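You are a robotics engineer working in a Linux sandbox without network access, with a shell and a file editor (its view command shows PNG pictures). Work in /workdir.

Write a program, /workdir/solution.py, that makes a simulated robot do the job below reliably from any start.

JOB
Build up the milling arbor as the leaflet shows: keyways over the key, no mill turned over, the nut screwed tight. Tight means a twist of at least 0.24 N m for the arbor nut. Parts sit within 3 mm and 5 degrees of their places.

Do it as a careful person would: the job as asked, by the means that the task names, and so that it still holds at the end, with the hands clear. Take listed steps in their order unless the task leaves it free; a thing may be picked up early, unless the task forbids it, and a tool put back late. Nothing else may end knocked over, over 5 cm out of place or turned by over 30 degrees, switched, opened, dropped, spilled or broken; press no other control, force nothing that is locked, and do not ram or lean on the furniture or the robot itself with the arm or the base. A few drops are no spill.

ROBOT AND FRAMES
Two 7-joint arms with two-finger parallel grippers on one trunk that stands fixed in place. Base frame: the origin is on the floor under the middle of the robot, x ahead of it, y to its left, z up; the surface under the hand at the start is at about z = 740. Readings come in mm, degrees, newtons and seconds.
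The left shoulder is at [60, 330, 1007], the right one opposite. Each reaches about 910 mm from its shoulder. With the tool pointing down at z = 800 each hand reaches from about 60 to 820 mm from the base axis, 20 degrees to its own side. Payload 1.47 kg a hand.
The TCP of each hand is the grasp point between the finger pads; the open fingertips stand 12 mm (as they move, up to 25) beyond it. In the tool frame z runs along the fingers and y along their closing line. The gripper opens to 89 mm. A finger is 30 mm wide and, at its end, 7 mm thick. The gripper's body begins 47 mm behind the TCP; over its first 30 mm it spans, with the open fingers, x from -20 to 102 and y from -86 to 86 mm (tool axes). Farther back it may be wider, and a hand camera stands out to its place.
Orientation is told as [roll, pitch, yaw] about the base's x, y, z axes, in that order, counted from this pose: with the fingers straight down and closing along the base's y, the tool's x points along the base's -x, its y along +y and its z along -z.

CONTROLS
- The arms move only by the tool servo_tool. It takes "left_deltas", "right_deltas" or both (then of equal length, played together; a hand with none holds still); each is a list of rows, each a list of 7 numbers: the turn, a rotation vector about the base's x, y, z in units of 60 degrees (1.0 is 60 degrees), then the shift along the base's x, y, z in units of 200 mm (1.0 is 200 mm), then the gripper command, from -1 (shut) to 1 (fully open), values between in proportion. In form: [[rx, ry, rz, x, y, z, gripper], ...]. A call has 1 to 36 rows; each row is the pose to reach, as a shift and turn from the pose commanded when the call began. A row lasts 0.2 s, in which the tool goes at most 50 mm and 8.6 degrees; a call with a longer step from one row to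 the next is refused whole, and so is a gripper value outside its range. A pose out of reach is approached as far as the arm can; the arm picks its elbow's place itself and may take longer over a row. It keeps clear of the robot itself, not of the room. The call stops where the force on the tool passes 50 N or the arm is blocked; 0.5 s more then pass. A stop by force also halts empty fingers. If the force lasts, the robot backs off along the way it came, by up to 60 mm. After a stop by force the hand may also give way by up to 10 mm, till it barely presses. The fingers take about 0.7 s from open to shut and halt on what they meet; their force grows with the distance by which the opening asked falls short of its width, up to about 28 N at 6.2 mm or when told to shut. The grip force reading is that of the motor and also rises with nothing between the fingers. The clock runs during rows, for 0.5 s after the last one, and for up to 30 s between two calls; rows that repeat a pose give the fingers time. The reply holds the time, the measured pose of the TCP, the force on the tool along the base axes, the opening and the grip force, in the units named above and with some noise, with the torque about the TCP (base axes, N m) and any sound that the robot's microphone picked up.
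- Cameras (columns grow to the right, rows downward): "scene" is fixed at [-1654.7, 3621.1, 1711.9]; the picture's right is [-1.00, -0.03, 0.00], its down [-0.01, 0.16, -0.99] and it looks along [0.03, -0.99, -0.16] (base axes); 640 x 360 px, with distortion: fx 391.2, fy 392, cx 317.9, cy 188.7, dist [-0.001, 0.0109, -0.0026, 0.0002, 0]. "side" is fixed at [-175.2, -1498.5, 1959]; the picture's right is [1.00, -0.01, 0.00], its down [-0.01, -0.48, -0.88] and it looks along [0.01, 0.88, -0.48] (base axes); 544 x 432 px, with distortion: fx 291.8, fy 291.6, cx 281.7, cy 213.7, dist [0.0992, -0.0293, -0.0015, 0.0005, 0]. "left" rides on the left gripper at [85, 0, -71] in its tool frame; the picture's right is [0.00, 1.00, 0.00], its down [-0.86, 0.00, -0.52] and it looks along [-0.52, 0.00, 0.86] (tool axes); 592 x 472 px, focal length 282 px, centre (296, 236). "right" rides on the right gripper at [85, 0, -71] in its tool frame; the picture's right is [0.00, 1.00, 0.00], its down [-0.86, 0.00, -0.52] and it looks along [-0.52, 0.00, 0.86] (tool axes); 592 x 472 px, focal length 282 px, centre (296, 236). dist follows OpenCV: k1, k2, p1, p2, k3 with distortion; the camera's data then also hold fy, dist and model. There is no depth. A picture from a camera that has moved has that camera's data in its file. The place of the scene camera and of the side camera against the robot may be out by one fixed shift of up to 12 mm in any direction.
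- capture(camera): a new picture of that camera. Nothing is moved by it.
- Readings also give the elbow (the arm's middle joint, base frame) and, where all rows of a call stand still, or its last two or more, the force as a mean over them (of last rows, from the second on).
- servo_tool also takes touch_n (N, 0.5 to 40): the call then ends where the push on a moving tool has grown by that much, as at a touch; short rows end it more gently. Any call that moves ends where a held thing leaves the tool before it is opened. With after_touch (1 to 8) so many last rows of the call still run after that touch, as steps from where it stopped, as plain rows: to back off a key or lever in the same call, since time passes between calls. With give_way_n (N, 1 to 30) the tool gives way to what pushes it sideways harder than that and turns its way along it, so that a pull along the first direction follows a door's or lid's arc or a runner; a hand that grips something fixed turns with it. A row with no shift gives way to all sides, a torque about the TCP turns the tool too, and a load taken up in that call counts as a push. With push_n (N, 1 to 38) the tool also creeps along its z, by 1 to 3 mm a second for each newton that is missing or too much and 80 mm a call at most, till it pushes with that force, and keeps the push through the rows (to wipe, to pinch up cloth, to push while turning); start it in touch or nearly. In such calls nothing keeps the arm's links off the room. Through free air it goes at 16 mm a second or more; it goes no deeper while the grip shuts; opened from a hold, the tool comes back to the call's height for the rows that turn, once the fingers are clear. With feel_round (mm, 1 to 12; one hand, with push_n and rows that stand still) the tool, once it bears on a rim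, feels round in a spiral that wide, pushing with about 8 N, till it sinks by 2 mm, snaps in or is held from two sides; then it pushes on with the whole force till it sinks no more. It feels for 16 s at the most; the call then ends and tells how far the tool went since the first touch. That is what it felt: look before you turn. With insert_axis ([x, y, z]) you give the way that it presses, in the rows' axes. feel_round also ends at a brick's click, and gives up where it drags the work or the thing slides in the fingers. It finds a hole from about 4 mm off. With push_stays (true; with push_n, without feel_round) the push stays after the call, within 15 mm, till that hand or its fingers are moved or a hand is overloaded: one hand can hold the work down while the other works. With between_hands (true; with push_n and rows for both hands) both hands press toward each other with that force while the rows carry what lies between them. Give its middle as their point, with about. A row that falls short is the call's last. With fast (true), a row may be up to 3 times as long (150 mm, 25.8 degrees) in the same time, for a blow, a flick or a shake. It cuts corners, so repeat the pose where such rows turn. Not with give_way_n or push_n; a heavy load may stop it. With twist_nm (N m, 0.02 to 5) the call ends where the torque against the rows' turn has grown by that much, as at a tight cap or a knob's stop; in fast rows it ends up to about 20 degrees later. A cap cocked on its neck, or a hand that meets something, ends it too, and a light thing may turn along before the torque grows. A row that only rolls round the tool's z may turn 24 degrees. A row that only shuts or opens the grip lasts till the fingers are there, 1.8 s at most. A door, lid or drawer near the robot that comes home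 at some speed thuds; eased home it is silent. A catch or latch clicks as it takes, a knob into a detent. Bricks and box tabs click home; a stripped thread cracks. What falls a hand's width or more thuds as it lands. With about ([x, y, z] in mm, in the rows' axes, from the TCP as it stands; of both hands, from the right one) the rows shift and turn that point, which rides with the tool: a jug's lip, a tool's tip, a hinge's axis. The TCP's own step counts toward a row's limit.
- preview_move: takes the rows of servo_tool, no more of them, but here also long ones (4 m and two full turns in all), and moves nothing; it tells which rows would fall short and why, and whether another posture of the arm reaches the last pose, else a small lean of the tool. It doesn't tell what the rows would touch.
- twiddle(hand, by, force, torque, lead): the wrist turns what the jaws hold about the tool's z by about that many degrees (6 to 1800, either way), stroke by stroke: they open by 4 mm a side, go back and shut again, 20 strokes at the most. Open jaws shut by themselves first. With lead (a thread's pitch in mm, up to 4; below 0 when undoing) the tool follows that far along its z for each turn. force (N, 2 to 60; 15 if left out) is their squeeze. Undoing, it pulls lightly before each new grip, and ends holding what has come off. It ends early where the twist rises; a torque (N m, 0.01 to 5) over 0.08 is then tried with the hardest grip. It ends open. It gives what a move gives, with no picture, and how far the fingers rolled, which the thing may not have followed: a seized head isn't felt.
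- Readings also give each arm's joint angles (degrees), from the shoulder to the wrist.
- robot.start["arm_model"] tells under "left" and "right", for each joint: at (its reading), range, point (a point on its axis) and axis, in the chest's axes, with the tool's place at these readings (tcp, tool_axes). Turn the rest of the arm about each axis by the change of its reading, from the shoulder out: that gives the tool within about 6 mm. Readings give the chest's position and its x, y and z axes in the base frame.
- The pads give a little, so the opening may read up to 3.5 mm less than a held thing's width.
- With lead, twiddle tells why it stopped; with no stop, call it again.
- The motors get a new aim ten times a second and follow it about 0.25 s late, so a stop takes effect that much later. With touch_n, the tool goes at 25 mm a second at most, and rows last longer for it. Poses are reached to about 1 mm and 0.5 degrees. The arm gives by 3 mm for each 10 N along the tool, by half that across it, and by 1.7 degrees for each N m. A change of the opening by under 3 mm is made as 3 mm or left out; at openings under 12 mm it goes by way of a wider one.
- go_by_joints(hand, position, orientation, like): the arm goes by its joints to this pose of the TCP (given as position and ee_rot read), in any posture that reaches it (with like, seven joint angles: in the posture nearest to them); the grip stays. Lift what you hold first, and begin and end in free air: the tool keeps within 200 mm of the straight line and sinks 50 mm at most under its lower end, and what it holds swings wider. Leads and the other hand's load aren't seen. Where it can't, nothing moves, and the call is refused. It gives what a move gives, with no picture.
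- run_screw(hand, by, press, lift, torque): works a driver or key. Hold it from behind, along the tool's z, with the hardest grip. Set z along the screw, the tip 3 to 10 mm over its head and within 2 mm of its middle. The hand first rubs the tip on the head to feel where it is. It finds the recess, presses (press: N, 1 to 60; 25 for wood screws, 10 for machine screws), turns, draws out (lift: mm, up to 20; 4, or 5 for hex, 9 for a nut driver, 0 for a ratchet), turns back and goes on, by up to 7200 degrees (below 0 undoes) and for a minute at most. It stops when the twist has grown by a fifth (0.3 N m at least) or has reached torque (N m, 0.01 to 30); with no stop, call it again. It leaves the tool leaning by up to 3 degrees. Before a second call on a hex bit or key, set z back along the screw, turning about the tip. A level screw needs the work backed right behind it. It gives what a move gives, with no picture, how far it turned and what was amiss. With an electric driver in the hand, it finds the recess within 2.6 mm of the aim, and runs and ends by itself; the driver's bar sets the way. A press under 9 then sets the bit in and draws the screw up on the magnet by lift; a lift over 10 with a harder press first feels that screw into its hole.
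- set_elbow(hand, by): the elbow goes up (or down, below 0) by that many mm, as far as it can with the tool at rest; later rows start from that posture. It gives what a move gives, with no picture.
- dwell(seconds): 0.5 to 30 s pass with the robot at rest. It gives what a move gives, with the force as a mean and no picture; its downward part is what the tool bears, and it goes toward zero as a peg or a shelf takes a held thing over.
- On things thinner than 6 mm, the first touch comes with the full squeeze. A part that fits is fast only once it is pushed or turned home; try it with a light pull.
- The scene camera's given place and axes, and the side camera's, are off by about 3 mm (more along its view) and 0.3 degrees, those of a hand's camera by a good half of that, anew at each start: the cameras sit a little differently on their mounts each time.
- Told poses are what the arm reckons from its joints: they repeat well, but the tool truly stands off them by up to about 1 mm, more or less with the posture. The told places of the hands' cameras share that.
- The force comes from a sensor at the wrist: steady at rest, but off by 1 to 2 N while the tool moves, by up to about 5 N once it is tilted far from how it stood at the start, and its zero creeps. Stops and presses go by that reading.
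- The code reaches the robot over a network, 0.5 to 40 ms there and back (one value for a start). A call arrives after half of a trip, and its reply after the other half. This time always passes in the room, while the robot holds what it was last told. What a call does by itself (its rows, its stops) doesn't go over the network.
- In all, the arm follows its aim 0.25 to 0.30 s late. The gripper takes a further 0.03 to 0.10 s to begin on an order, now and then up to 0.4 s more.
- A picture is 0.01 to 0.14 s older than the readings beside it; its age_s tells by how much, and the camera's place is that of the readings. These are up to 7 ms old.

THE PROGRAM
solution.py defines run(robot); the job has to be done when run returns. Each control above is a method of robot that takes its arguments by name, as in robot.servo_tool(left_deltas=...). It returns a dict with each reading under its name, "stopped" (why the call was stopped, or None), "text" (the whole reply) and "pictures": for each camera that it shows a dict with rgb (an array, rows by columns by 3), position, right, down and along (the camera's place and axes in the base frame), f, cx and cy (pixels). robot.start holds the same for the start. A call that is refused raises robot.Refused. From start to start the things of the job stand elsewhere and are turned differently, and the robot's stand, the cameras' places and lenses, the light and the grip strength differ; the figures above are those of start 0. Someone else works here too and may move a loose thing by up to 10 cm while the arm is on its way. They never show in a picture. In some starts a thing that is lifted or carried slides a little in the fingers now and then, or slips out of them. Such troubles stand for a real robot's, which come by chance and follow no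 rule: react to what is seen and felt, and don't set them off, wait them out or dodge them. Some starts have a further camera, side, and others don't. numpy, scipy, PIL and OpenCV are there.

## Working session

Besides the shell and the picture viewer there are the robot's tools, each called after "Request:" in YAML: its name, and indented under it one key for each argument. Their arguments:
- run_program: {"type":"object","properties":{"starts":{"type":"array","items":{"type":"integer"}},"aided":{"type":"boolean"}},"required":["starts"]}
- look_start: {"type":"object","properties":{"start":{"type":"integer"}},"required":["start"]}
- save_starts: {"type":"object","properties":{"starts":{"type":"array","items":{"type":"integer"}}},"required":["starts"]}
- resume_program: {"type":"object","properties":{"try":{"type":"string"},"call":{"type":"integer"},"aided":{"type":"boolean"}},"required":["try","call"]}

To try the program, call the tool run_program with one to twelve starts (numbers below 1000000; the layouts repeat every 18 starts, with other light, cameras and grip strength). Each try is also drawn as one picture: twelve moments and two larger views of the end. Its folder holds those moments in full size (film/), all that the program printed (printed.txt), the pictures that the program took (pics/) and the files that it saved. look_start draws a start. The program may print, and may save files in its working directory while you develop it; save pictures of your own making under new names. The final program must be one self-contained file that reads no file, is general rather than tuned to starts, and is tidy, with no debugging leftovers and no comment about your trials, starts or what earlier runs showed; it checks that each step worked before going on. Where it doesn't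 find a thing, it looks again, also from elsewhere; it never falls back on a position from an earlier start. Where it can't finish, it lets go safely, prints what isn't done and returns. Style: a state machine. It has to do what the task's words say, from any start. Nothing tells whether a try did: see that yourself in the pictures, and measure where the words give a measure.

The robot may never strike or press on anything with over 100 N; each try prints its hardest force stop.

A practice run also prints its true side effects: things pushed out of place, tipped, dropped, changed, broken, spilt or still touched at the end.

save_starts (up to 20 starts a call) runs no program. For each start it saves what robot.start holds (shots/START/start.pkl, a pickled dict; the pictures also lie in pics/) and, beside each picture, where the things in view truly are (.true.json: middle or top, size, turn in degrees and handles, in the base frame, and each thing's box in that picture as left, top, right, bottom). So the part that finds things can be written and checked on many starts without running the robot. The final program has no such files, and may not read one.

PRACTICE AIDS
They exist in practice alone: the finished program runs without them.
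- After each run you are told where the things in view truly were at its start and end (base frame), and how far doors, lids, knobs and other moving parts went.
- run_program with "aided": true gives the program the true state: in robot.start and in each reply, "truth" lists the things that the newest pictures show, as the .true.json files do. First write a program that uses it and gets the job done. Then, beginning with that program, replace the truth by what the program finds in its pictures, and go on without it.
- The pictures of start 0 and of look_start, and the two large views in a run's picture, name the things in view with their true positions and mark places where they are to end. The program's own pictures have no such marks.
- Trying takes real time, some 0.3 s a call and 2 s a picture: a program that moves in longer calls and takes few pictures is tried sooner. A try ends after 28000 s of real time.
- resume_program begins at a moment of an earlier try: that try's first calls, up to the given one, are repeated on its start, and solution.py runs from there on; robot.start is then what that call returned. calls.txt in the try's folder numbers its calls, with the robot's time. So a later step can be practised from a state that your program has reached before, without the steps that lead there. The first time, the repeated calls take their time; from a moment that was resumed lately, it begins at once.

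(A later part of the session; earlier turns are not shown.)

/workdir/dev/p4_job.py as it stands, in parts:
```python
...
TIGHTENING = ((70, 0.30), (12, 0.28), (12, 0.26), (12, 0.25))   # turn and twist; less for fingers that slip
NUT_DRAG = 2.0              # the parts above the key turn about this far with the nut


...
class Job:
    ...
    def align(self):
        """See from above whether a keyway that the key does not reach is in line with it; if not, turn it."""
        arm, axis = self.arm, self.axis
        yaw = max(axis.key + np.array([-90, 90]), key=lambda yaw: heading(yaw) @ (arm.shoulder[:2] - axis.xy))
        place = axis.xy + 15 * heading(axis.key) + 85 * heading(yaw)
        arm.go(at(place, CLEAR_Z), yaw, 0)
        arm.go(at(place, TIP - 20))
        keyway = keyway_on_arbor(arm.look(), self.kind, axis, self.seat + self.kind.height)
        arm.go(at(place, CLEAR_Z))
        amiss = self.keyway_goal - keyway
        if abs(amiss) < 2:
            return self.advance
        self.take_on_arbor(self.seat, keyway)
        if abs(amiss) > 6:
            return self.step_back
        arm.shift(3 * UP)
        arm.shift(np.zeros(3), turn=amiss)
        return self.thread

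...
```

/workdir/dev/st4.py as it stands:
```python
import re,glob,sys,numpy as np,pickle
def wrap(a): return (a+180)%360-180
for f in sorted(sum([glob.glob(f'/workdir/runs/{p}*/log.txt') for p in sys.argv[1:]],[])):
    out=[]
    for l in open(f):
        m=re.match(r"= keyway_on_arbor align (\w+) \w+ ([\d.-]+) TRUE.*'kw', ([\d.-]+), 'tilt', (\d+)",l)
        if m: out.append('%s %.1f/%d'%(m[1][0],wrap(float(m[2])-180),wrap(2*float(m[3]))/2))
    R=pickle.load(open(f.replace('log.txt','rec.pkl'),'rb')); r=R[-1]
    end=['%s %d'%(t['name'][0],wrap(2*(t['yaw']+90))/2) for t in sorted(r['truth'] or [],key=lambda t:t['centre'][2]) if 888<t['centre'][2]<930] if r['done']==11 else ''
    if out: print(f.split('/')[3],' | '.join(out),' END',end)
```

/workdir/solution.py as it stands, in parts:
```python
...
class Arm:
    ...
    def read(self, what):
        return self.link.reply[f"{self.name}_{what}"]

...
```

```bash
cd /workdir; cat dev/shim.py; cat dev/build.sh; ls dev; ls runs | awk -F_ '{print $1}' | uniq -c | tail -15
```

```text
# ---- development recorder
import pickle, time, functools
np.set_printoptions(precision=2, suppress=True, linewidth=250, legacy='1.25')
_LOG = open('log.txt', 'w'); _REC = []; _STATE = {'truth': [], 'start': None, 'state': None, 'job': None}
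def log(*a): print(*a, file=_LOG, flush=True)
def _near(name, p):
    T = [t for t in (_STATE['truth'] or []) if t['name'] == name]
    if not T: return None
    t = min(T, key=lambda t: np.linalg.norm(np.array(t['centre']) - p))
    return t['centre'], 'kw', wrap(t['yaw'] - 90), 'tilt', t.get('tilt')
class Recorder:
    def __init__(s, robot):
        s._r = robot; s.start = robot.start; s.Refused = robot.Refused; s.last = robot.start; s.n = 0
        _STATE['start'] = robot.start.get('truth'); _STATE['truth'] = robot.start.get('truth')
    def __getattr__(s, name):
        def f(**kw):
            s.n += 1
            try: r = getattr(s._r, name)(**kw)
            except s.Refused as e:
                log(s.n, name, 'REFUSED', e); raise
            if name == 'capture':
                h = kw['camera']; _STATE['truth'] = r.get('truth'); J = _STATE['job']
                p = dict(r['pictures'][h]); p['rgb'] = cv2.imencode('.png', p['rgb'])[1]
                _REC.append({'n': s.n, 'hand': h, 'pic': p, 'truth': r.get('truth'), 'tag': _STATE.get('state'), 'done': J.done, 'shift': J.arm.camera_shift.copy(), 'axis': J.arm.arbor_xy, 'key': J.arbor and J.arbor.key,
                             'hold': J.hold and (J.hold.centre.copy(), J.hold.keyway, J.hold.scale), 'part': J.part and J.part.xy.copy(), 'read': {k: v for k, v in s.last.items() if k.startswith(h)}})
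                log(s.n, 'capture', h, len(_REC) - 1)
                return r
            s.last = r
            h = kw.get('hand') or ('left' if 'left_deltas' in kw else 'right')
            extra = [l for l in r['text'].split('\n') if not l.startswith(('left', 'right', 'chest', 'time', 'truth'))]
            opts = {k: v for k, v in kw.items() if not k.endswith('deltas') and k not in ('hand', 'like', 'position', 'orientation')}
            log(s.n, f"{r['time_s']:.1f}", name[:5], h[0], opts or '', r[h + '_position'], r[h + '_ee_rot'], 'F', r[h + '_force'], 'w', r[h + '_gripper_width'], 'q', [int(v) for v in r[h + '_joint angles']], [e.replace('the force on the tool changed by as much as was asked; the commanded pose now lies on the row\'s line, as far along as the tool got', 'TOUCH') for e in extra] or '')
            return r
        return f
def _wrap_state(name):
    g = getattr(Job, name)
    @functools.wraps(g)
    def f(self, *a):
        _STATE['state'] = name; _STATE['job'] = self
        log('STATE', name, self.done, self.kind.name, ('bottom %.1f' % self.bottom, self.hold.centre, '%.1f' % self.hold.keyway) if self.hold else '')
        try: r = g(self, *a)
        except Stuck as e:
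            log('MISHAP', name, self.kind.name, e, self.arm.position, ('bottom %.1f' % self.bottom) if self.hold else ''); raise
        if name == 'survey': log('= parts', self.arbor, self.leaflet, [(p.kind.name[:5], *p.xy.round()) for p in self.parts])
        if name == 'choose' and self.way: log('= way', self.part.xy, self.part.keyway, self.arm.name, self.way.arm.name, self.way.yaw, self.way.lean, '%.1f' % self.way.cost)
        return r
    setattr(Job, name, f)
for _n in [n for n in list(vars(Job))[list(vars(Job)).index('survey'):] if callable(getattr(Job, n)) and not n.startswith('_')]: _wrap_state(_n)
def _wrap_fn(name, show):
    g = globals()[name]
    def f(*a, **k):
        r = g(*a, **k); log('=', name, _STATE['state'], *show(r, *a)); return r
    globals()[name] = f
_wrap_fn('find_face', lambda r, v, k, near, *a: (k.name, r.xy, 'sc %.3f kw %.1f pl %.2f %s' % (r.scale, r.keyway, r.plainness, 'DOWN' * r.upside_down), 'off', r.xy - near[:2], 'TRUE', _near(k.name, near)))
_wrap_fn('find_lie', lambda r, v, k, near, *a: (k.name, r.middle, 'tilt %.0f toward %.0f pl %.2f' % (r.tilt, r.toward, r.plainness), 'TRUE', _near(k.name, at(near, 750))))
_wrap_fn('gauge_tip', lambda r, *a: r)
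_wrap_fn('square_up', lambda r, *a: (r,))
_wrap_fn('key_darkness', lambda r, *a: ('%.2f' % r,))
_wrap_fn('gap_on_arbor', lambda r, v, k, ar, seat: (k.name, r, 'TRUE', _near(k.name, at(ar.xy, seat + k.height / 2))))
_wrap_fn('keyway_on_arbor', lambda r, v, k, ar, top: (k.name, '%.2f' % r, 'TRUE', _near(k.name, at(ar.xy, top - k.height / 2))))
def run(robot):
    t0 = time.process_time()
    try: Job(Recorder(robot)).run()
    except Exception as e:
        import traceback; log(traceback.format_exc()); print('EXC', repr(e)[:200])
    finally:
        pickle.dump(_REC, open('rec.pkl', 'wb')); log('cpu', time.process_time() - t0)
#!/bin/sh
cd /workdir/dev
cat p1_head.py p2a.py p2b.py p2c.py p2d.py p2e.py p3_arm.py p4_job.py > final.py
if [ "$1" = final ]; then cp final.py ../solution.py; else cat final.py shim.py $2 > ../solution.py; fi
python -m pyflakes final.py 2>/dev/null; python -m py_compile ../solution.py; wc -l final.py; awk 'length>120{print FILENAME": "FNR" long"}' final.py
aid.py
avg.py
build.sh
c1.py
c2.py
collect.py
drop0.py
ed.py
exp.py
exp2.py
exp3.py
final.py
g1.py
g2.py
ik.py
lib0.py
lib1.py
lie1.py
lie2.py
lie3.py
lie4.py
lie5.py
lies.pkl
old
p1_head.py
p2a.py
p2b.py
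p2c.py
p2d.py
p2e.py
p3_arm.py
p4_job.py
r1.py
recs.py
s1.py
s2.py
s3.py
s4.py
sb.py
shim.py
st1.py
st2.py
st3.py
st4.py
st5.py
t1.py
t2.py
t3.py
t4.pkl
t4.py
t5.py
tl.sh
truths.py
tum0.py
tum1.py
tum2.py
v1.py
v2.py
v3.py
v4.py
vw.py
yawtrack.py
      2 021
      4 022
      3 023
      3 024
      1 025
      1 026
      1 027
      1 028
      4 029
      4 030
      4 031
      1 032
      1 033
      6 034
     12 035
```

```bash
cd /workdir; python3 dev/st4.py 01 02 03 2>&1 | tail -70; grep -n "def keyway_on_arbor" -A32 dev/p2*.py | cut -d- -f3-
```

```text
011_start30 s -0.5/0 | s -0.5/0 | r 1.0/2 | r 1.3/2 | l -0.5/0 | l 0.0/0  END ['s -1', 'r 1', 'l -1']
011_start31 s 0.8/1 | s 0.8/1 | r -0.9/0 | r -0.4/0 | r 1.1/2 | r 1.6/2 | l -0.2/0 | l -0.4/0  END ['s -1', 'r 0', 'l -2']
012_start32 s 2.6/2 | r 3.1/3 | l -1.2/-1 | l -1.2/-1 | l 1.6/2 | l 1.8/2  END ['s -2', 'r -1', 'l -4']
012_start33 s 3.8/3 | s 3.1/3 | r 2.6/2 | r 1.6/2 | l 0.3/1 | l 0.3/1  END ['r 1', 'l -1']
012_start34 s 0.8/0 | s 0.3/0 | r 1.3/2 | r 1.8/2 | l 0.8/1 | l 0.6/1  END ['s -1', 'r 0', 'l -1']
012_start35 s 0.3/0 | s 0.3/0 | r 3.3/3 | r 3.1/3 | l 0.8/1 | l 0.8/1  END ['s -1', 'r 1', 'l -1']
012_start36 s 2.5/3 | s 4.0/3 | r 2.0/2 | r 3.8/2 | l 3.5/4 | l 3.8/4  END ['r 0', 'l 2']
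012_start37 s 2.5/3 | s 2.8/3 | r 1.8/2 | r 2.3/2 | l 4.5/5 | l 4.5/5 | l 2.5/3 | l 2.8/3  END ['s 2', 'r 1', 'l 1']
012_start38 s 3.1/2 | s 1.1/2 | r 1.3/2 | r 1.8/2 | l 1.8/1 | l 0.3/1  END ['s 0', 'r 0', 'l -1']
012_start39 s 2.6/3 | s 3.1/3 | r 1.4/1 | r 0.6/1 | l 1.9/2  END ['r 0', 'l 1']
012_start40 s 2.1/2 | s 1.6/2 | r 3.9/4 | r 3.4/4 | l 1.9/2 | l 1.9/2  END ['s -5', 'r -6', 'l -10']
012_start42 s 1.9/2 | s 1.6/2 | r 1.4/1 | r 1.1/1 | l 0.4/0 | l 0.4/0  END ['r 0', 'l -1']
012_start43 s 3.8/3 | s 3.3/3 | r 3.8/2 | r 1.5/2 | l 3.5/3 | l 3.5/3  END ['r 0', 'l 1']
016_start40 s -5.7/-5 | s -0.2/-1 | r -1.2/-2 | l -0.7/-1  END ['s -2', 'r -4', 'l -3']
016_start41 s 0.8/0 | r 1.0/1 | l -1.5/-1 | l 0.8/1  END ['s 0', 'r 0', 'l -1']
016_start44 s 0.2/0 | r 0.2/1 | l 1.0/1  END ['s -1', 'r 0', 'l 0']
016_start45 s -0.2/0 | r 2.8/2 | l 1.3/1  END ['s -1', 'r 1', 'l 0']
016_start46 s 0.6/1 | r -1.6/-1 | r 0.6/1 | l 10.1/9 | l 0.4/0  END ['s -6', 'r -7', 'l -9']
016_start47 s 2.3/2 | r 1.8/2 | l -0.5/0  END ['s 0', 'r 0', 'l -2']
020_start51 s 2.3/2 | r 1.3/1 | l 1.3/1  END ['s 1', 'r -1', 'l -1']
020_start52 s 3.6/3 | r 1.6/2 | r 3.6/4 | l 3.8/4  END ['s 2', 'r 2', 'l 2']
020_start53 s 1.0/1 | s 2.8/2 | r 1.8/3 | l 0.8/1 | l 3.3/3  END ['r 0', 'l 2']
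020_start54 s 2.8/3 | r 3.3/3 | l 3.3/3  END ['s 3', 'r 3', 'l 3']
020_start55 s 2.0/2 | r 1.0/1 | l 1.3/2  END ['s 1', 'r 0', 'l 0']
020_start56 s 3.9/4 | s 2.6/3 | r 2.1/3 | l 2.4/2  END ['s 2', 'r 1', 'l 1']
020_start57 s 7.3/7 | s 2.3/3 | r 0.6/1 | r 4.1/2 | r 0.1/1 | r 2.6/3  END 
020_start58 s 1.9/2 | r 3.2/3  END 
020_start59 s 1.5/2 | r 2.5/3 | l 1.2/2  END ['r 1', 'l 0']
020_start60 s -1.0/-1 | s 3.0/3 | r 2.0/2 | l 0.0/0 | l 1.5/2  END ['s 2', 'r 0', 'l 0']
020_start61 s 2.5/2 | r 1.3/2 | l 2.3/2  END ['r 0', 'l 0']
020_start62 s 3.3/2 | r 5.6/4 | r 2.8/1 | l 1.3/1  END ['s 0', 'r -1', 'l -2']
030_start71 s 3.4/4 | s 2.2/3 | r 3.4/3 | r 1.2/1  END 
030_start72 s 1.3/2 | r 2.3/2  END 
030_start73 s 0.8/0 | r 1.2/2  END 
031_start74 s 0.5/1 | s 1.2/2 | r 2.0/2 | l 1.7/2  END ['r -5', 'l 0']
031_start75 s 2.6/3 | r 2.9/4 | l -0.1/0 | l -33.4/-33 | l 1.9/2  END ['s 0', 'r -16', 'l 1']
031_start76 s 0.1/0 | s 1.8/2 | r 2.8/2 | l 2.1/2  END ['s 2', 'r 2', 'l 2']
031_start77 s 2.0/2 | r 2.0/2 | l 3.0/3  END ['r 1', 'l 2']
034_start78 s 0.6/0 | r 1.1/1 | l -24.2/-24 | r 0.8/1 | l 3.6/4  END ['s -3', 'r -2', 'l 0']
034_start79 s -4.7/-5 | s 2.1/2 | r 1.8/2 | l -39.7/-46 | r 0.3/0 | r 2.3/3 | l 3.3/3  END ['s -2', 'r 0', 'l 0']
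034_start80 s 3.6/4 | r -0.7/0 | r 3.3/3 | l -18.7/-18 | r 2.6/3 | l 2.8/3  END ['s 2', 'r 1', 'l 1']
034_start81 s 1.3/1 | r 2.3/2 | l -21.5/-21 | r 1.5/2 | l 2.5/3  END ['s 0', 'r 1', 'l 1']
034_start82 s 1.9/1 | r 0.4/1 | l -24.1/-24 | r 0.2/0 | r 2.4/3 | l 2.4/2  END ['s -2', 'r -1', 'l -2']
034_start83 s 4.4/5 | s 1.1/1 | r 1.1/2 | l -24.6/-24 | r 0.6/1 | l 1.9/2  END ['s -1', 'r -1', 'l 1']
dev/p2e.py:43:def keyway_on_arbor(view, kind, arbor, top):
    """The bearing of the topmost part's keyway, seen steeply from the key's side."""
    def seen(outline, x, y, size):
        return view.edge([x, y, top] + size * outline[0], outline[1]).mean()

    edges = joined(*threaded_edges(view, kind, arbor, top))
    place = climb(lambda v: seen(edges, *v) - 20 * (v[2] - 1) ** 2, [*arbor.xy, 1.0], [0.3, 0.3, 0.015])
    angles = arbor.key + np.arange(-40, 40.1, 0.25)
    scores = ndimage.gaussian_filter1d([seen(turned(KEYWAY, angle), *place) for angle in angles], 4)
    return angles[scores.argmax()]
```

```bash
cd /workdir; cat dev/p2a.py dev/p2b.py dev/p2c.py
```

```text
# ---------------------------------------------------------------- pictures

TO_TINT = np.array([[1 / 3, 1, 0.5], [1 / 3, -1, 0.5], [1 / 3, 0, -1]], np.float32)
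CLEAR_ROWS = 262                # the fingers never show above this row of a picture


class Tint:
    """How much lighter, redder and yellower than the bench's wood things are, as logarithms."""

    def __init__(self, values):
        self.light, self.red, self.yellow = np.moveaxis(values, -1, 0)
        self.grey = (self.yellow < -0.1) & (self.yellow > -0.42)

    def coloured_like(self, kind):
        if kind.colour == "blue":
            return self.yellow < -0.38
        if kind.colour == "bronze":
            return (self.red > 0.12) & (self.red > 0.35 * self.yellow)
        if kind.colour == "gold":
            glare = (self.light > 0.5) & (self.red < 0.1)
            return (self.yellow > 0.2) & (self.red < 0.3 * self.yellow) | glare
        if kind.colour == "bright":
            return self.grey & (self.light > -0.5)
        black = (self.light < -1) & (self.yellow < 0.05)
        return self.grey & (self.light < (-0.05 if kind.colour == "grey" else -0.15)) | black


class View:
    """A picture of a hand's camera, read at points of the base frame."""

    def __init__(self, picture, shift=0.0):
        self.origin = np.array(picture["position"], float) + shift
        self.axes = np.array([picture["right"], picture["down"], picture["along"]], float)
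        self.focal = picture["f"]
        self.middle = np.array([picture["cx"], picture["cy"]]) - 0.5
        self.tone = cv2.GaussianBlur(np.log(np.asarray(picture["rgb"], np.float32) + 8), (0, 0), 0.6)
        tints = self.tone[:CLEAR_ROWS:4, ::4].reshape(-1, 3) @ TO_TINT
        self.wood = np.median(tints[tints[:, 2] > np.percentile(tints[:, 2], 85) - 0.16], 0)

    def pixels(self, points):
        local = (points - self.origin) @ self.axes.T
        return self.middle + self.focal * local[..., :2] / np.maximum(local[..., 2:], 1)

    def colours(self, points):
        """The logarithms of red, green and blue at these points."""
        pixels = self.pixels(points).astype(np.float32)
        flat = pixels.reshape(-1, 2)
        sheet = np.resize(flat, (len(flat) // 1000 + 1, 1000, 2))
        colours = cv2.remap(self.tone, sheet, None, cv2.INTER_LINEAR, borderMode=cv2.BORDER_REPLICATE)
        return colours.reshape(-1, 3)[:len(flat)].reshape(pixels.shape[:-1] + (3,))

    def like(self, kind, points):
        """Which points have this kind's colour."""
        return Tint(self.colours(points) @ TO_TINT - self.wood).coloured_like(kind)

    def shows(self, points, opening=0.0):
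        """Which points lie in the picture above the fingers, or between them at this opening."""
        column, row = np.moveaxis(self.pixels(points), -1, 0)
        clear = (row < CLEAR_ROWS) | (np.abs(column - self.middle[0]) < 1.05 * opening)
        return (column > 1) & (column < self.tone.shape[1] - 2) & (row > 1) & clear

    def edge(self, points, normals):
        """How plainly each piece of an outline shows; the axis before the last runs along the piece."""
        reach = 0.9 * np.linalg.norm(points.reshape(-1, 3)[0] - self.origin) / self.focal
        step = self.colours(points + reach * normals) - self.colours(points - reach * normals)
        return np.sqrt(np.linalg.norm(step.mean(-2), axis=-1) + 0.03)


def circle(radius, pieces=24, start=0.0, sweep=360.0):
    """An outline about the origin: points and normals, three to a piece."""
    angles = start + sweep * (np.arange(3 * pieces) + 0.5).reshape(-1, 3) / (3 * pieces)
    return at(radius * heading(angles), 0), at(heading(angles), 0)


def line(start, end, pieces=1):
    start, end = np.array(start, float), np.array(end, float)
    shares = (np.arange(3 * pieces) + 0.5).reshape(-1, 3, 1) / (3 * pieces)
    points = at(start + shares * (end - start), 0)
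    return points, np.broadcast_to(at(heading(bearing(end - start) + 90), 0), points.shape)


def joined(*outlines):
    return tuple(np.concatenate(arrays) for arrays in zip(*outlines))


def turned(outline, angle):
    cos, sin = heading(angle)
    return tuple(array @ np.array([[cos, sin, 0], [-sin, cos, 0], [0, 0, 1]]) for array in outline)


def square_grid(reach, step):
    ticks = np.arange(-reach, reach + step / 2, step)
    return np.stack(np.meshgrid(ticks, ticks, indexing="ij"), -1)


def climb(score, start, steps):
    """The nearest peak of a score."""
    start = np.array(start, float)
    simplex = np.vstack([start, start + np.diag(steps)])
    options = {"initial_simplex": simplex, "xatol": 0.02, "fatol": 1e-4}
    return optimize.minimize(lambda x: -score(x), start, method="Nelder-Mead", options=options).x


# ---------------------------------------------------------------- a part from near

KEYWAY = joined(line((8.4, -2.4), (10.4, -2.4)), line((10.4, -2.4), (10.4, 2.4), 2), line((10.4, 2.4), (8.4, 2.4)))


def rim(kind):
    """The outer edge of the upper face, with the keyway along x."""
    if not kind.teeth:
        return circle(kind.face)
    pitch = 360 / kind.teeth
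    shares = np.array([-0.03, 0.0, 0.2, 0.55, 0.82])
    radii = kind.face * np.array([0.83, 1.0, 1.0, 0.925, 0.83])
    corners = radii[:, None] * heading(kind.hand * (kind.first_tooth + pitch * shares))
    tooth = joined(*(line(a, b) for a, b in zip(corners, corners[1:])))
    return joined(*(turned(tooth, pitch * n) for n in range(kind.teeth)))


@dataclass
class Face:
    """The upper face of a part as a picture shows it."""
    xy: np.ndarray
    scale: float                # apparent size at the assumed height
    keyway: float
    plainness: float            # of its outline
    upside_down: bool


def find_face(view, kind, near, reach, keyway=None, scale=1.0):
    """Fit the upper face of a part that lies within `reach` of the point `near`."""
    bore = circle(kind.bore)
    round_edges = bore if kind.teeth else joined(bore, rim(kind))
    spots = near + at(square_grid(reach, 0.6), 0)
    coarse = view.edge(spots[:, :, None, None] + scale * round_edges[0], round_edges[1]).mean(-1)
    peaks = coarse == ndimage.maximum_filter(coarse, 5)
    sides = [kind, UNDERSIDES[kind]] if kind.teeth and keyway is None else [kind]

    def best(starts):
        faces = [settle_face(view, side, start, keyway, scale) for side in sides for start in starts]
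        return max(faces, key=lambda face: face.plainness)

    face = best(spots[peaks][np.argsort(-coarse[peaks])[:3]])
    return best([at(face.xy, near[2])]) if len(sides) > 1 else face


def settle_face(view, kind, start, keyway, scale):
    def seen(outline, x, y, size, angle=0.0):
        points, normals = turned(outline, angle)
        return view.edge([x, y, start[2]] + size * points, normals).mean()

    bore, outer = circle(kind.bore, 22, 18, 324), rim(kind)
    edges = circle(kind.bore) if kind.teeth else joined(circle(kind.bore), outer)
    x, y, size = climb(lambda v: seen(edges, *v) - 20 * (v[2] - scale) ** 2, [*start[:2], scale], [0.4, 0.4, 0.02])
    if kind is NUT:
        return Face(np.array([x, y]), size, 0.0, seen(edges, x, y, size), False)
    angles = np.arange(0.0, 360, 3) if keyway is None else keyway + np.arange(-30.0, 31, 3)
    scores = np.array([seen(KEYWAY, x, y, size, angle) + bool(kind.teeth) * seen(outer, x, y, size, angle)
                       for angle in angles])

    def whole(v):
        return 0.4 * seen(bore, *v) + 0.4 * seen(outer, *v) + 0.2 * seen(KEYWAY, *v)

    fit = climb(whole, [x, y, size, angles[scores.argmax()]], [0.3, 0.3, 0.015, 2.0])
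    return Face(fit[:2], fit[2], wrap(fit[3]), whole(fit), kind.hand < 0)


@dataclass
class Lie:
    """How a part rests, taken as a plain ring."""
    middle: np.ndarray
    tilt: float                 # of its axis from the vertical
    toward: float               # the bearing that its upper face looks to
    plainness: float


def half_height(kind, tilt):
    return np.abs(heading(tilt)) @ [kind.height / 2, kind.diameter / 2]


def ring_edges(kind, tilt, toward, eye):
    """The edges of a tilted ring that are seen from the direction `eye`, from its middle; the outermost come first.

    With points and normals comes a weight for each piece, by its length in the picture.
    """
    cos, sin = heading(tilt)
    axis = at(sin * heading(toward), cos)
    axis *= np.copysign(1, axis @ eye)
    side = np.cross(axis, eye) / np.linalg.norm(np.cross(axis, eye))
    (near, far), half = np.array([kind.face, kind.diameter / 2]) * (0.94 if kind.teeth else 1), kind.height / 2
    flanks = [line((-half, sign * far), (half, sign * near), 2)[0][..., ::-1] for sign in (-1, 1)]
    arc = circle(1, 8, -90, 180)[0]
    outer = np.concatenate([far * arc - half * UP, half * UP - near * arc, *flanks])
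    inner = np.concatenate([near * arc, circle(kind.bore, 12)[0]]) + half * UP
    points = np.concatenate([outer, inner]) @ [np.cross(side, axis), side, axis]
    normals = np.cross(points[:, 2] - points[:, 0], eye)
    lengths = np.linalg.norm(normals, axis=1) + 1e-6
    weights = lengths * np.repeat([1, min(2.5 * axis @ eye, 1)], [len(outer), len(inner)])
    return points, (normals / lengths[:, None])[:, None], weights / weights.sum()


def find_lie(view, kind, near, floor, opening):
    """Fit a part near this place, whether it is flat, leans on something or stands on its edge."""
    eye = view.origin - at(near, floor + kind.diameter / 2)
    eye /= np.linalg.norm(eye)

    def seen(xy, tilt, toward, blur=1.0):
        points, normals, weights = ring_edges(kind, tilt, toward, eye)
        middles = at(xy, floor + half_height(kind, tilt))[..., None, :]
        edges = view.edge(middles[..., None, :] + points, blur * normals)
        inside = middles + 0.8 * points[:len(points) // 2, 1]
        colour = view.like(kind, inside) & view.shows(inside, opening)
        return np.where(view.shows(middles + points[:, 1], opening), edges, 0.3) @ weights * (1 + colour.mean(-1)) / 2

    spots = near + square_grid(21, 1.5).reshape(-1, 2)

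    def fit(tilt, towards):
        scores = np.array([seen(spots, tilt, toward, 3) for toward in towards])
        row, column = np.unravel_index(scores.argmax(), scores.shape)
        pose = [*spots[column], tilt, towards[row]]
        for blur in (2, 1):
            pose = climb(lambda v: seen(v[:2], *v[2:], blur), pose, [0.7, 0.7, 4, 4])
        tilt = wrap(2 * pose[2]) / 2
        middle = at(pose[:2], floor + half_height(kind, tilt))
        return Lie(middle, abs(tilt), pose[3] + 180 * (tilt < 0), seen(pose[:2], *pose[2:]))

    fits = [fit(0, [0]), fit(25, np.arange(0, 360, 20)), fit(90, np.arange(0, 180, 10))]
    return max(fits, key=lambda lie: lie.plainness)


# ---------------------------------------------------------------- the bench from above

CELL = 1.5
GRID = np.stack(np.meshgrid(np.arange(260.0, 950, CELL), np.arange(-800.0, 800, CELL), indexing="ij"), -1)


class Chart(Tint):
    """A view laid flat on the bench, its tints taken against the wood around each cell."""

    def __init__(self, view):
        points = at(GRID, BENCH + 8)
        self.origin, self.seen = view.origin, view.shows(points)
        tint, wood = cv2.GaussianBlur(view.colours(points) @ TO_TINT, (0, 0), 0.7), view.wood
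        for _ in range(2):
            self.wood = self.seen & np.all(np.abs(tint - wood) < [0.7, 0.08, 0.12], -1)
            plain = self.wood.astype(np.float32)
            weight = cv2.blur(plain, (61, 61))[..., None]
            wood = (cv2.blur(tint * plain[..., None], (61, 61)) + 0.01 * wood) / (weight + 0.01)
        super().__init__(tint - wood)

    def behind(self, xy, radius, top):
        """The cells that an upright cylinder on the bench covers."""
        ray = self.origin[:2] - GRID
        highest = (top - BENCH - 8) / (self.origin[2] - BENCH - 8)
        share = np.clip(((xy - GRID) * ray).sum(-1) / ((ray * ray).sum(-1) + 1e-6), 0, highest)
        return np.linalg.norm(GRID + share[..., None] * ray - xy, axis=-1) < radius

    def beside(self, leaflet):
        """The cells that are seen and that the leaflet does not cover."""
        if leaflet is None:
            return self.seen
        run, rise = heading(LEAFLET_SLOPE)
        middle = at((leaflet.left + leaflet.right) / 2, BENCH + 8)
        normal = at(-rise * leaflet.back, run)
        ray = at(GRID, BENCH + 8) - self.origin
        share = (middle - self.origin) @ normal / np.minimum(ray @ normal, -1e-6)
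        across = (self.origin + share[..., None] * ray - middle)[..., :2] @ heading(bearing(leaflet.back) + 90)
        return self.seen & ~(((GRID - middle[:2]) @ leaflet.back > -3) & (np.abs(across) < LEAFLET_WIDTH / 2 + 8))


def in_box(points, angle, half):
    return (np.abs(points @ heading(angle)) < half[0]) & (np.abs(points @ heading(angle + 90)) < half[1])


class Cover:
    """How much of each cell's surroundings is marked, over all the charts that show it."""

    def __init__(self, marks, seens):
        count = np.sum(seens, 0, dtype=np.float32)
        marked = np.sum(np.logical_and(marks, seens), 0, dtype=np.float32)
        self.sheets = np.dstack([marked / np.maximum(count, 1), np.minimum(count, 1)])

    def under(self, stencil):
        stencil = (stencil / stencil.sum()).astype(np.float32)
        spread = cv2.filter2D(self.sheets, -1, stencil, borderType=cv2.BORDER_CONSTANT)
        return spread[..., 0] / np.maximum(spread[..., 1], 0.6)


def best_placing(scores_at, angles):
    """The highest score, with its place and angle."""
    def placing(angle):
        scores = scores_at(angle)
        return scores.max(), GRID.reshape(-1, 2)[scores.argmax()].copy(), angle

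    rough = max(map(placing, angles), key=lambda found: found[0])
    step = angles[1] - angles[0]
    return max(map(placing, rough[2] + np.linspace(-0.5, 0.5, 7) * step), key=lambda found: found[0])


def find_leaflet(charts):
    seens = [chart.seen for chart in charts]
    paper = Cover([chart.grey & (chart.light > -0.1) for chart in charts], seens)
    wood = Cover([chart.wood for chart in charts], seens)
    cells, half = square_grid(LEAFLET_WIDTH / 2 + 12, CELL), (7, LEAFLET_WIDTH / 2)

    def scores_at(angle):
        offset = 7 * heading(angle)
        return paper.under(in_box(cells - offset, angle, half)) * wood.under(in_box(cells + offset, angle, half))

    score, xy, angle = best_placing(scores_at, np.arange(-24.0, 25, 3))
    along = LEAFLET_WIDTH / 2 * heading(angle + 90)
    return Leaflet(xy - along, xy + along) if score > 0.3 else None


def find_plate(charts, leaflet):
    """The arbor, roughly, and with its key on either side of the plate."""
    seens = [chart.beside(leaflet) for chart in charts]
    grey, wood = Cover([chart.grey for chart in charts], seens), Cover([chart.wood for chart in charts], seens)
    cells = square_grid(90, CELL)

    def scores_at(angle):
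        plate = in_box(cells, angle, PLATE_HALF)
        return grey.under(plate) * wood.under(in_box(cells, angle, PLATE_HALF + 12) & ~plate)

    score, xy, angle = best_placing(scores_at, np.arange(90.0, 270, 10))
    return Arbor(xy, angle) if score > 0.45 else None


def likeness(charts, arbor, leaflet, stack_top, kinds):
    """For each kind, how well each cell of the bench matches its colour and size."""
    seens = [chart.beside(leaflet) & ~chart.behind(arbor.xy, 29, stack_top) & ~chart.behind(arbor.xy, 12, TIP)
             for chart in charts]
    plate = in_box(GRID - arbor.xy, arbor.key, PLATE_HALF + 4)
    ground = Cover([chart.wood | plate for chart in charts], seens)
    about = np.linalg.norm(GRID - arbor.xy, axis=-1) < KIT_SPREAD
    radii = np.linalg.norm(square_grid(36, CELL), axis=-1)
    scores = {}
    for kind in kinds:
        radius = kind.diameter / 2
        body, around = (radii > 8) & (radii < radius - 1), (radii > radius + 2) & (radii < radius + 7)
        colour = Cover([chart.coloured_like(kind) for chart in charts],
                       [seen & ~plate if kind in (LONG, SLAB, ANGLE) else seen for seen in seens])
        on_bench = ground.under((radii > radius + 5) & (radii < radius + 10)) > 0.35
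        scores[kind] = (colour.under(body) - colour.under(around)) * (about & on_bench)
    return scores


def find_parts(charts, arbor, leaflet, stack_top, wanted):
    """The parts of the wanted kinds that lie on the bench."""
    scores = likeness(charts, arbor, leaflet, stack_top, set(wanted))
    best, spots = np.max(list(scores.values()), 0), []
    while best.max() > 0.25 and len(spots) < 2 * len(wanted):
        cell = np.unravel_index(best.argmax(), best.shape)
        distance = np.linalg.norm(GRID - GRID[cell], axis=-1)
        spots.append(distance < 7)
        best[distance < 11 + max(scores, key=lambda kind: scores[kind][cell]).diameter / 2] = 0
    fits = np.array([[scores[kind][spot].max() for spot in spots] for kind in wanted])
    parts = []
    for row, column in zip(*optimize.linear_sum_assignment(np.where(fits > 0.25, fits, 0), maximize=True)):
        if fits[row, column] > 0.25:
            kind, spot = wanted[row], spots[column]
            parts.append(Part(kind, GRID[spot][scores[kind][spot].argmax()]))
    return parts
```

```bash
cd /workdir; cat dev/p2d.py dev/p2e.py
```

```text
# ---------------------------------------------------------------- the arbor from near

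def plate_outline():
    corners = PLATE_HALF * np.array([[1, 1], [-1, 1], [-1, -1], [1, -1], [1, 1]])
    return joined(*(line(0.9 * a + 0.1 * b, 0.1 * a + 0.9 * b, 6) for a, b in zip(corners, corners[1:])))


def square_up(view, arbor):
    """The arbor's place and turn from the edges of its plate."""
    outline = plate_outline()

    def seen(v):
        points, normals = turned(outline, v[2])
        return view.edge(at(v[:2], PLATE_TOP) + points, normals).mean()

    starts = [[*(arbor.xy + offset), arbor.key + turn]
              for offset in square_grid(9, 1.5).reshape(-1, 2) for turn in (-2, 0, 2)]
    fit = climb(seen, max(starts, key=seen), [0.7, 0.7, 0.7])
    return Arbor(fit[:2], fit[2])


def tip_outline(view, xy):
    """The flat of the arbor's tip and, seen from aside, the flanks of thread and shaft."""
    points, normals = circle(5.8, 12)
    outlines = [(points + TIP * UP, normals)]
    toward = view.origin[:2] - xy
    if np.linalg.norm(toward) > 50:
        for radius, low, high, pieces in ((6.9, SHOULDER + 5, TIP - 1.5, 2), (7.95, KEY_TOP + 6, SHOULDER - 2, 4)):
            heights = np.linspace(low, high, 3 * pieces).reshape(-1, 3, 1) * UP
            for side in (-90, 90):
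                normal = at(heading(bearing(toward) + side), 0)
                outlines.append((heights + radius * normal, np.broadcast_to(normal, heights.shape)))
    return joined(*outlines)


def gauge_tip(sights, near):
    """The arbor's axis, the camera's error in the tool's axes and the plainness of the fit.

    Each sight is a view with the tool's axes; they are taken from round about the tip and from above it.
    """
    outlines = [tip_outline(view, near) for view, _ in sights]
    places, errors = square_grid(7, 0.5).reshape(-1, 2), square_grid(9, 0.5).reshape(-1, 2)

    def rough(depth):
        spots, total = at(near + square_grid(20, 0.5), depth), 0
        for (view, axes), (points, normals) in zip(sights, outlines):
            scores = view.edge(spots[:, :, None, None] + points, normals).mean(-1)
            cells = np.rint((places[:, None] - errors @ axes[:2, :2].T + 20) / 0.5).astype(int)
            total = total + scores[cells[..., 0], cells[..., 1]]
        place, error = np.unravel_index(total.argmax(), total.shape)
        return [*(near + places[place]), *errors[error], depth]

    def seen(v):
        return np.mean([view.edge(at(v[:2], 0) - axes @ v[2:] + points, normals).mean()
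                        for (view, axes), (points, normals) in zip(sights, outlines)])

    fit = max((climb(seen, rough(depth), [0.3] * 5) for depth in (-7.5, -4.5, -1.5, 1.5, 4.5)), key=seen)
    return fit[:2], fit[2:], seen(fit)


def key_darkness(views, xy, angle):
    """How much darker than the shaft beside it the strip is where a key with this bearing would be."""
    view = max(views, key=lambda view: (view.origin[:2] - xy) @ heading(angle))
    heights = np.linspace(KEY_TOP - 60, KEY_TOP - 12, 25)

    def lightness(radius, turn):
        return view.colours(at(np.tile(xy + radius * heading(angle + turn), (len(heights), 1)), heights)).mean()

    facing = wrap(bearing(view.origin[:2] - xy) - angle)
    turns = [facing + 25 * np.sign(facing)] if abs(facing) > 15 else [-40, 40]
    beside = np.mean([lightness(8, turn) for turn in turns])
    return beside - min(lightness(9.5, turn) for turn in (-8, 0, 8))



def threaded_edges(view, kind, arbor, top):
    """Rim and bore of a part on the arbor, turned to the key, without the pieces that the shaft hides."""
    outlines = []
    for outline in (rim(kind), circle(kind.bore, 22, 18, 324)):
        points, normals = turned(outline, arbor.key)
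        middles = points[:, 1, :2]
        ray = view.origin[:2] - arbor.xy - middles
        share = np.clip(-(middles * ray).sum(1) / (ray * ray).sum(1), 0, max(TIP - top, 0) / (view.origin[2] - top))
        free = np.linalg.norm(middles + share[:, None] * ray, axis=1) > 8.1
        outlines.append((points[free], normals[free]))
    return outlines


def skin(kind, facing):
    """Points on the half of a part that faces this way, from the middle of its lower face."""
    ways = heading(facing + np.linspace(-110, 110, 12))
    outer = kind.face * (0.8 if kind.teeth else 0.92)
    rings = [(radius, kind.height) for radius in np.linspace(min(11, outer - 1), outer, 3)]
    rings.append((0.43 * kind.diameter, 0.3 * kind.height))
    return np.concatenate([at(radius * ways, height) for radius, height in rings])


def gap_on_arbor(view, kind, arbor, seat):
    """How far above its seat a part of this kind is, seen from aside; None if it is not on the arbor."""
    facing = bearing(view.origin[:2] - arbor.xy)
    outer, _ = threaded_edges(view, kind, arbor, seat + kind.height)
    middles = at(arbor.xy + np.arange(-1.5, 1.6, 0.5)[:, None] * heading(facing + 90), 0)[:, None, None]

    def seen(gap):
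        turns = np.arange(-4, 4.1, 2) if gap < 6 else np.arange(0, 360 / kind.teeth, 2) if kind.teeth else [0]
        outline = max(view.edge(middles + (seat + gap + kind.height) * UP + points, normals).mean(-1).max()
                      for points, normals in (turned(outer, turn) for turn in turns))
        return outline * (0.25 + view.like(kind, at(arbor.xy, seat + gap) + skin(kind, facing)).mean())

    gaps = np.arange(-4, TIP - seat + 1, 0.75)
    scores = np.array([seen(gap) for gap in gaps])
    gap = gaps[scores.argmax()]
    return gap if scores.max() > (0.55 if gap < 4 else 0.68) else None


def keyway_on_arbor(view, kind, arbor, top):
    """The bearing of the topmost part's keyway, seen steeply from the key's side."""
    def seen(outline, x, y, size):
        return view.edge([x, y, top] + size * outline[0], outline[1]).mean()

    edges = joined(*threaded_edges(view, kind, arbor, top))
    place = climb(lambda v: seen(edges, *v) - 20 * (v[2] - 1) ** 2, [*arbor.xy, 1.0], [0.3, 0.3, 0.015])
    angles = arbor.key + np.arange(-40, 40.1, 0.25)
    scores = ndimage.gaussian_filter1d([seen(turned(KEYWAY, angle), *place) for angle in angles], 4)
    return angles[scores.argmax()]
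```

```bash
cd /workdir; python3 - <<'E'
p='dev/p4_job.py'
s=open(p).read()
a="NUT_DRAG = 2.0              # the parts above the key turn about this far with the nut\n"
b=("NUT_DRAG = 2.5              # the parts above the key turn about this far with the nut\n"
   "KEYWAY_SLACK = 1.6          # a keyway above the key that is farther from its aim is turned again\n")
assert a in s
s=s.replace(a,b)
assert "if abs(amiss) < 2:" in s
s=s.replace("if abs(amiss) < 2:","if abs(amiss) < KEYWAY_SLACK:")
open(p,'w').write(s)
E
dev/build.sh final; md5sum solution.py; grep -n "KEYWAY_SLACK\|NUT_DRAG" solution.py
```

```text
1516 final.py
9acd3b1201643d5cfaf98da143c1b86c  solution.py
928:NUT_DRAG = 2.5              # the parts above the key turn about this far with the nut
929:KEYWAY_SLACK = 1.6          # a keyway above the key that is farther from its aim is turned again
984:        return self.arbor.key + (0 if self.keyed else NUT_DRAG)
1436:        if abs(amiss) < KEYWAY_SLACK:
```

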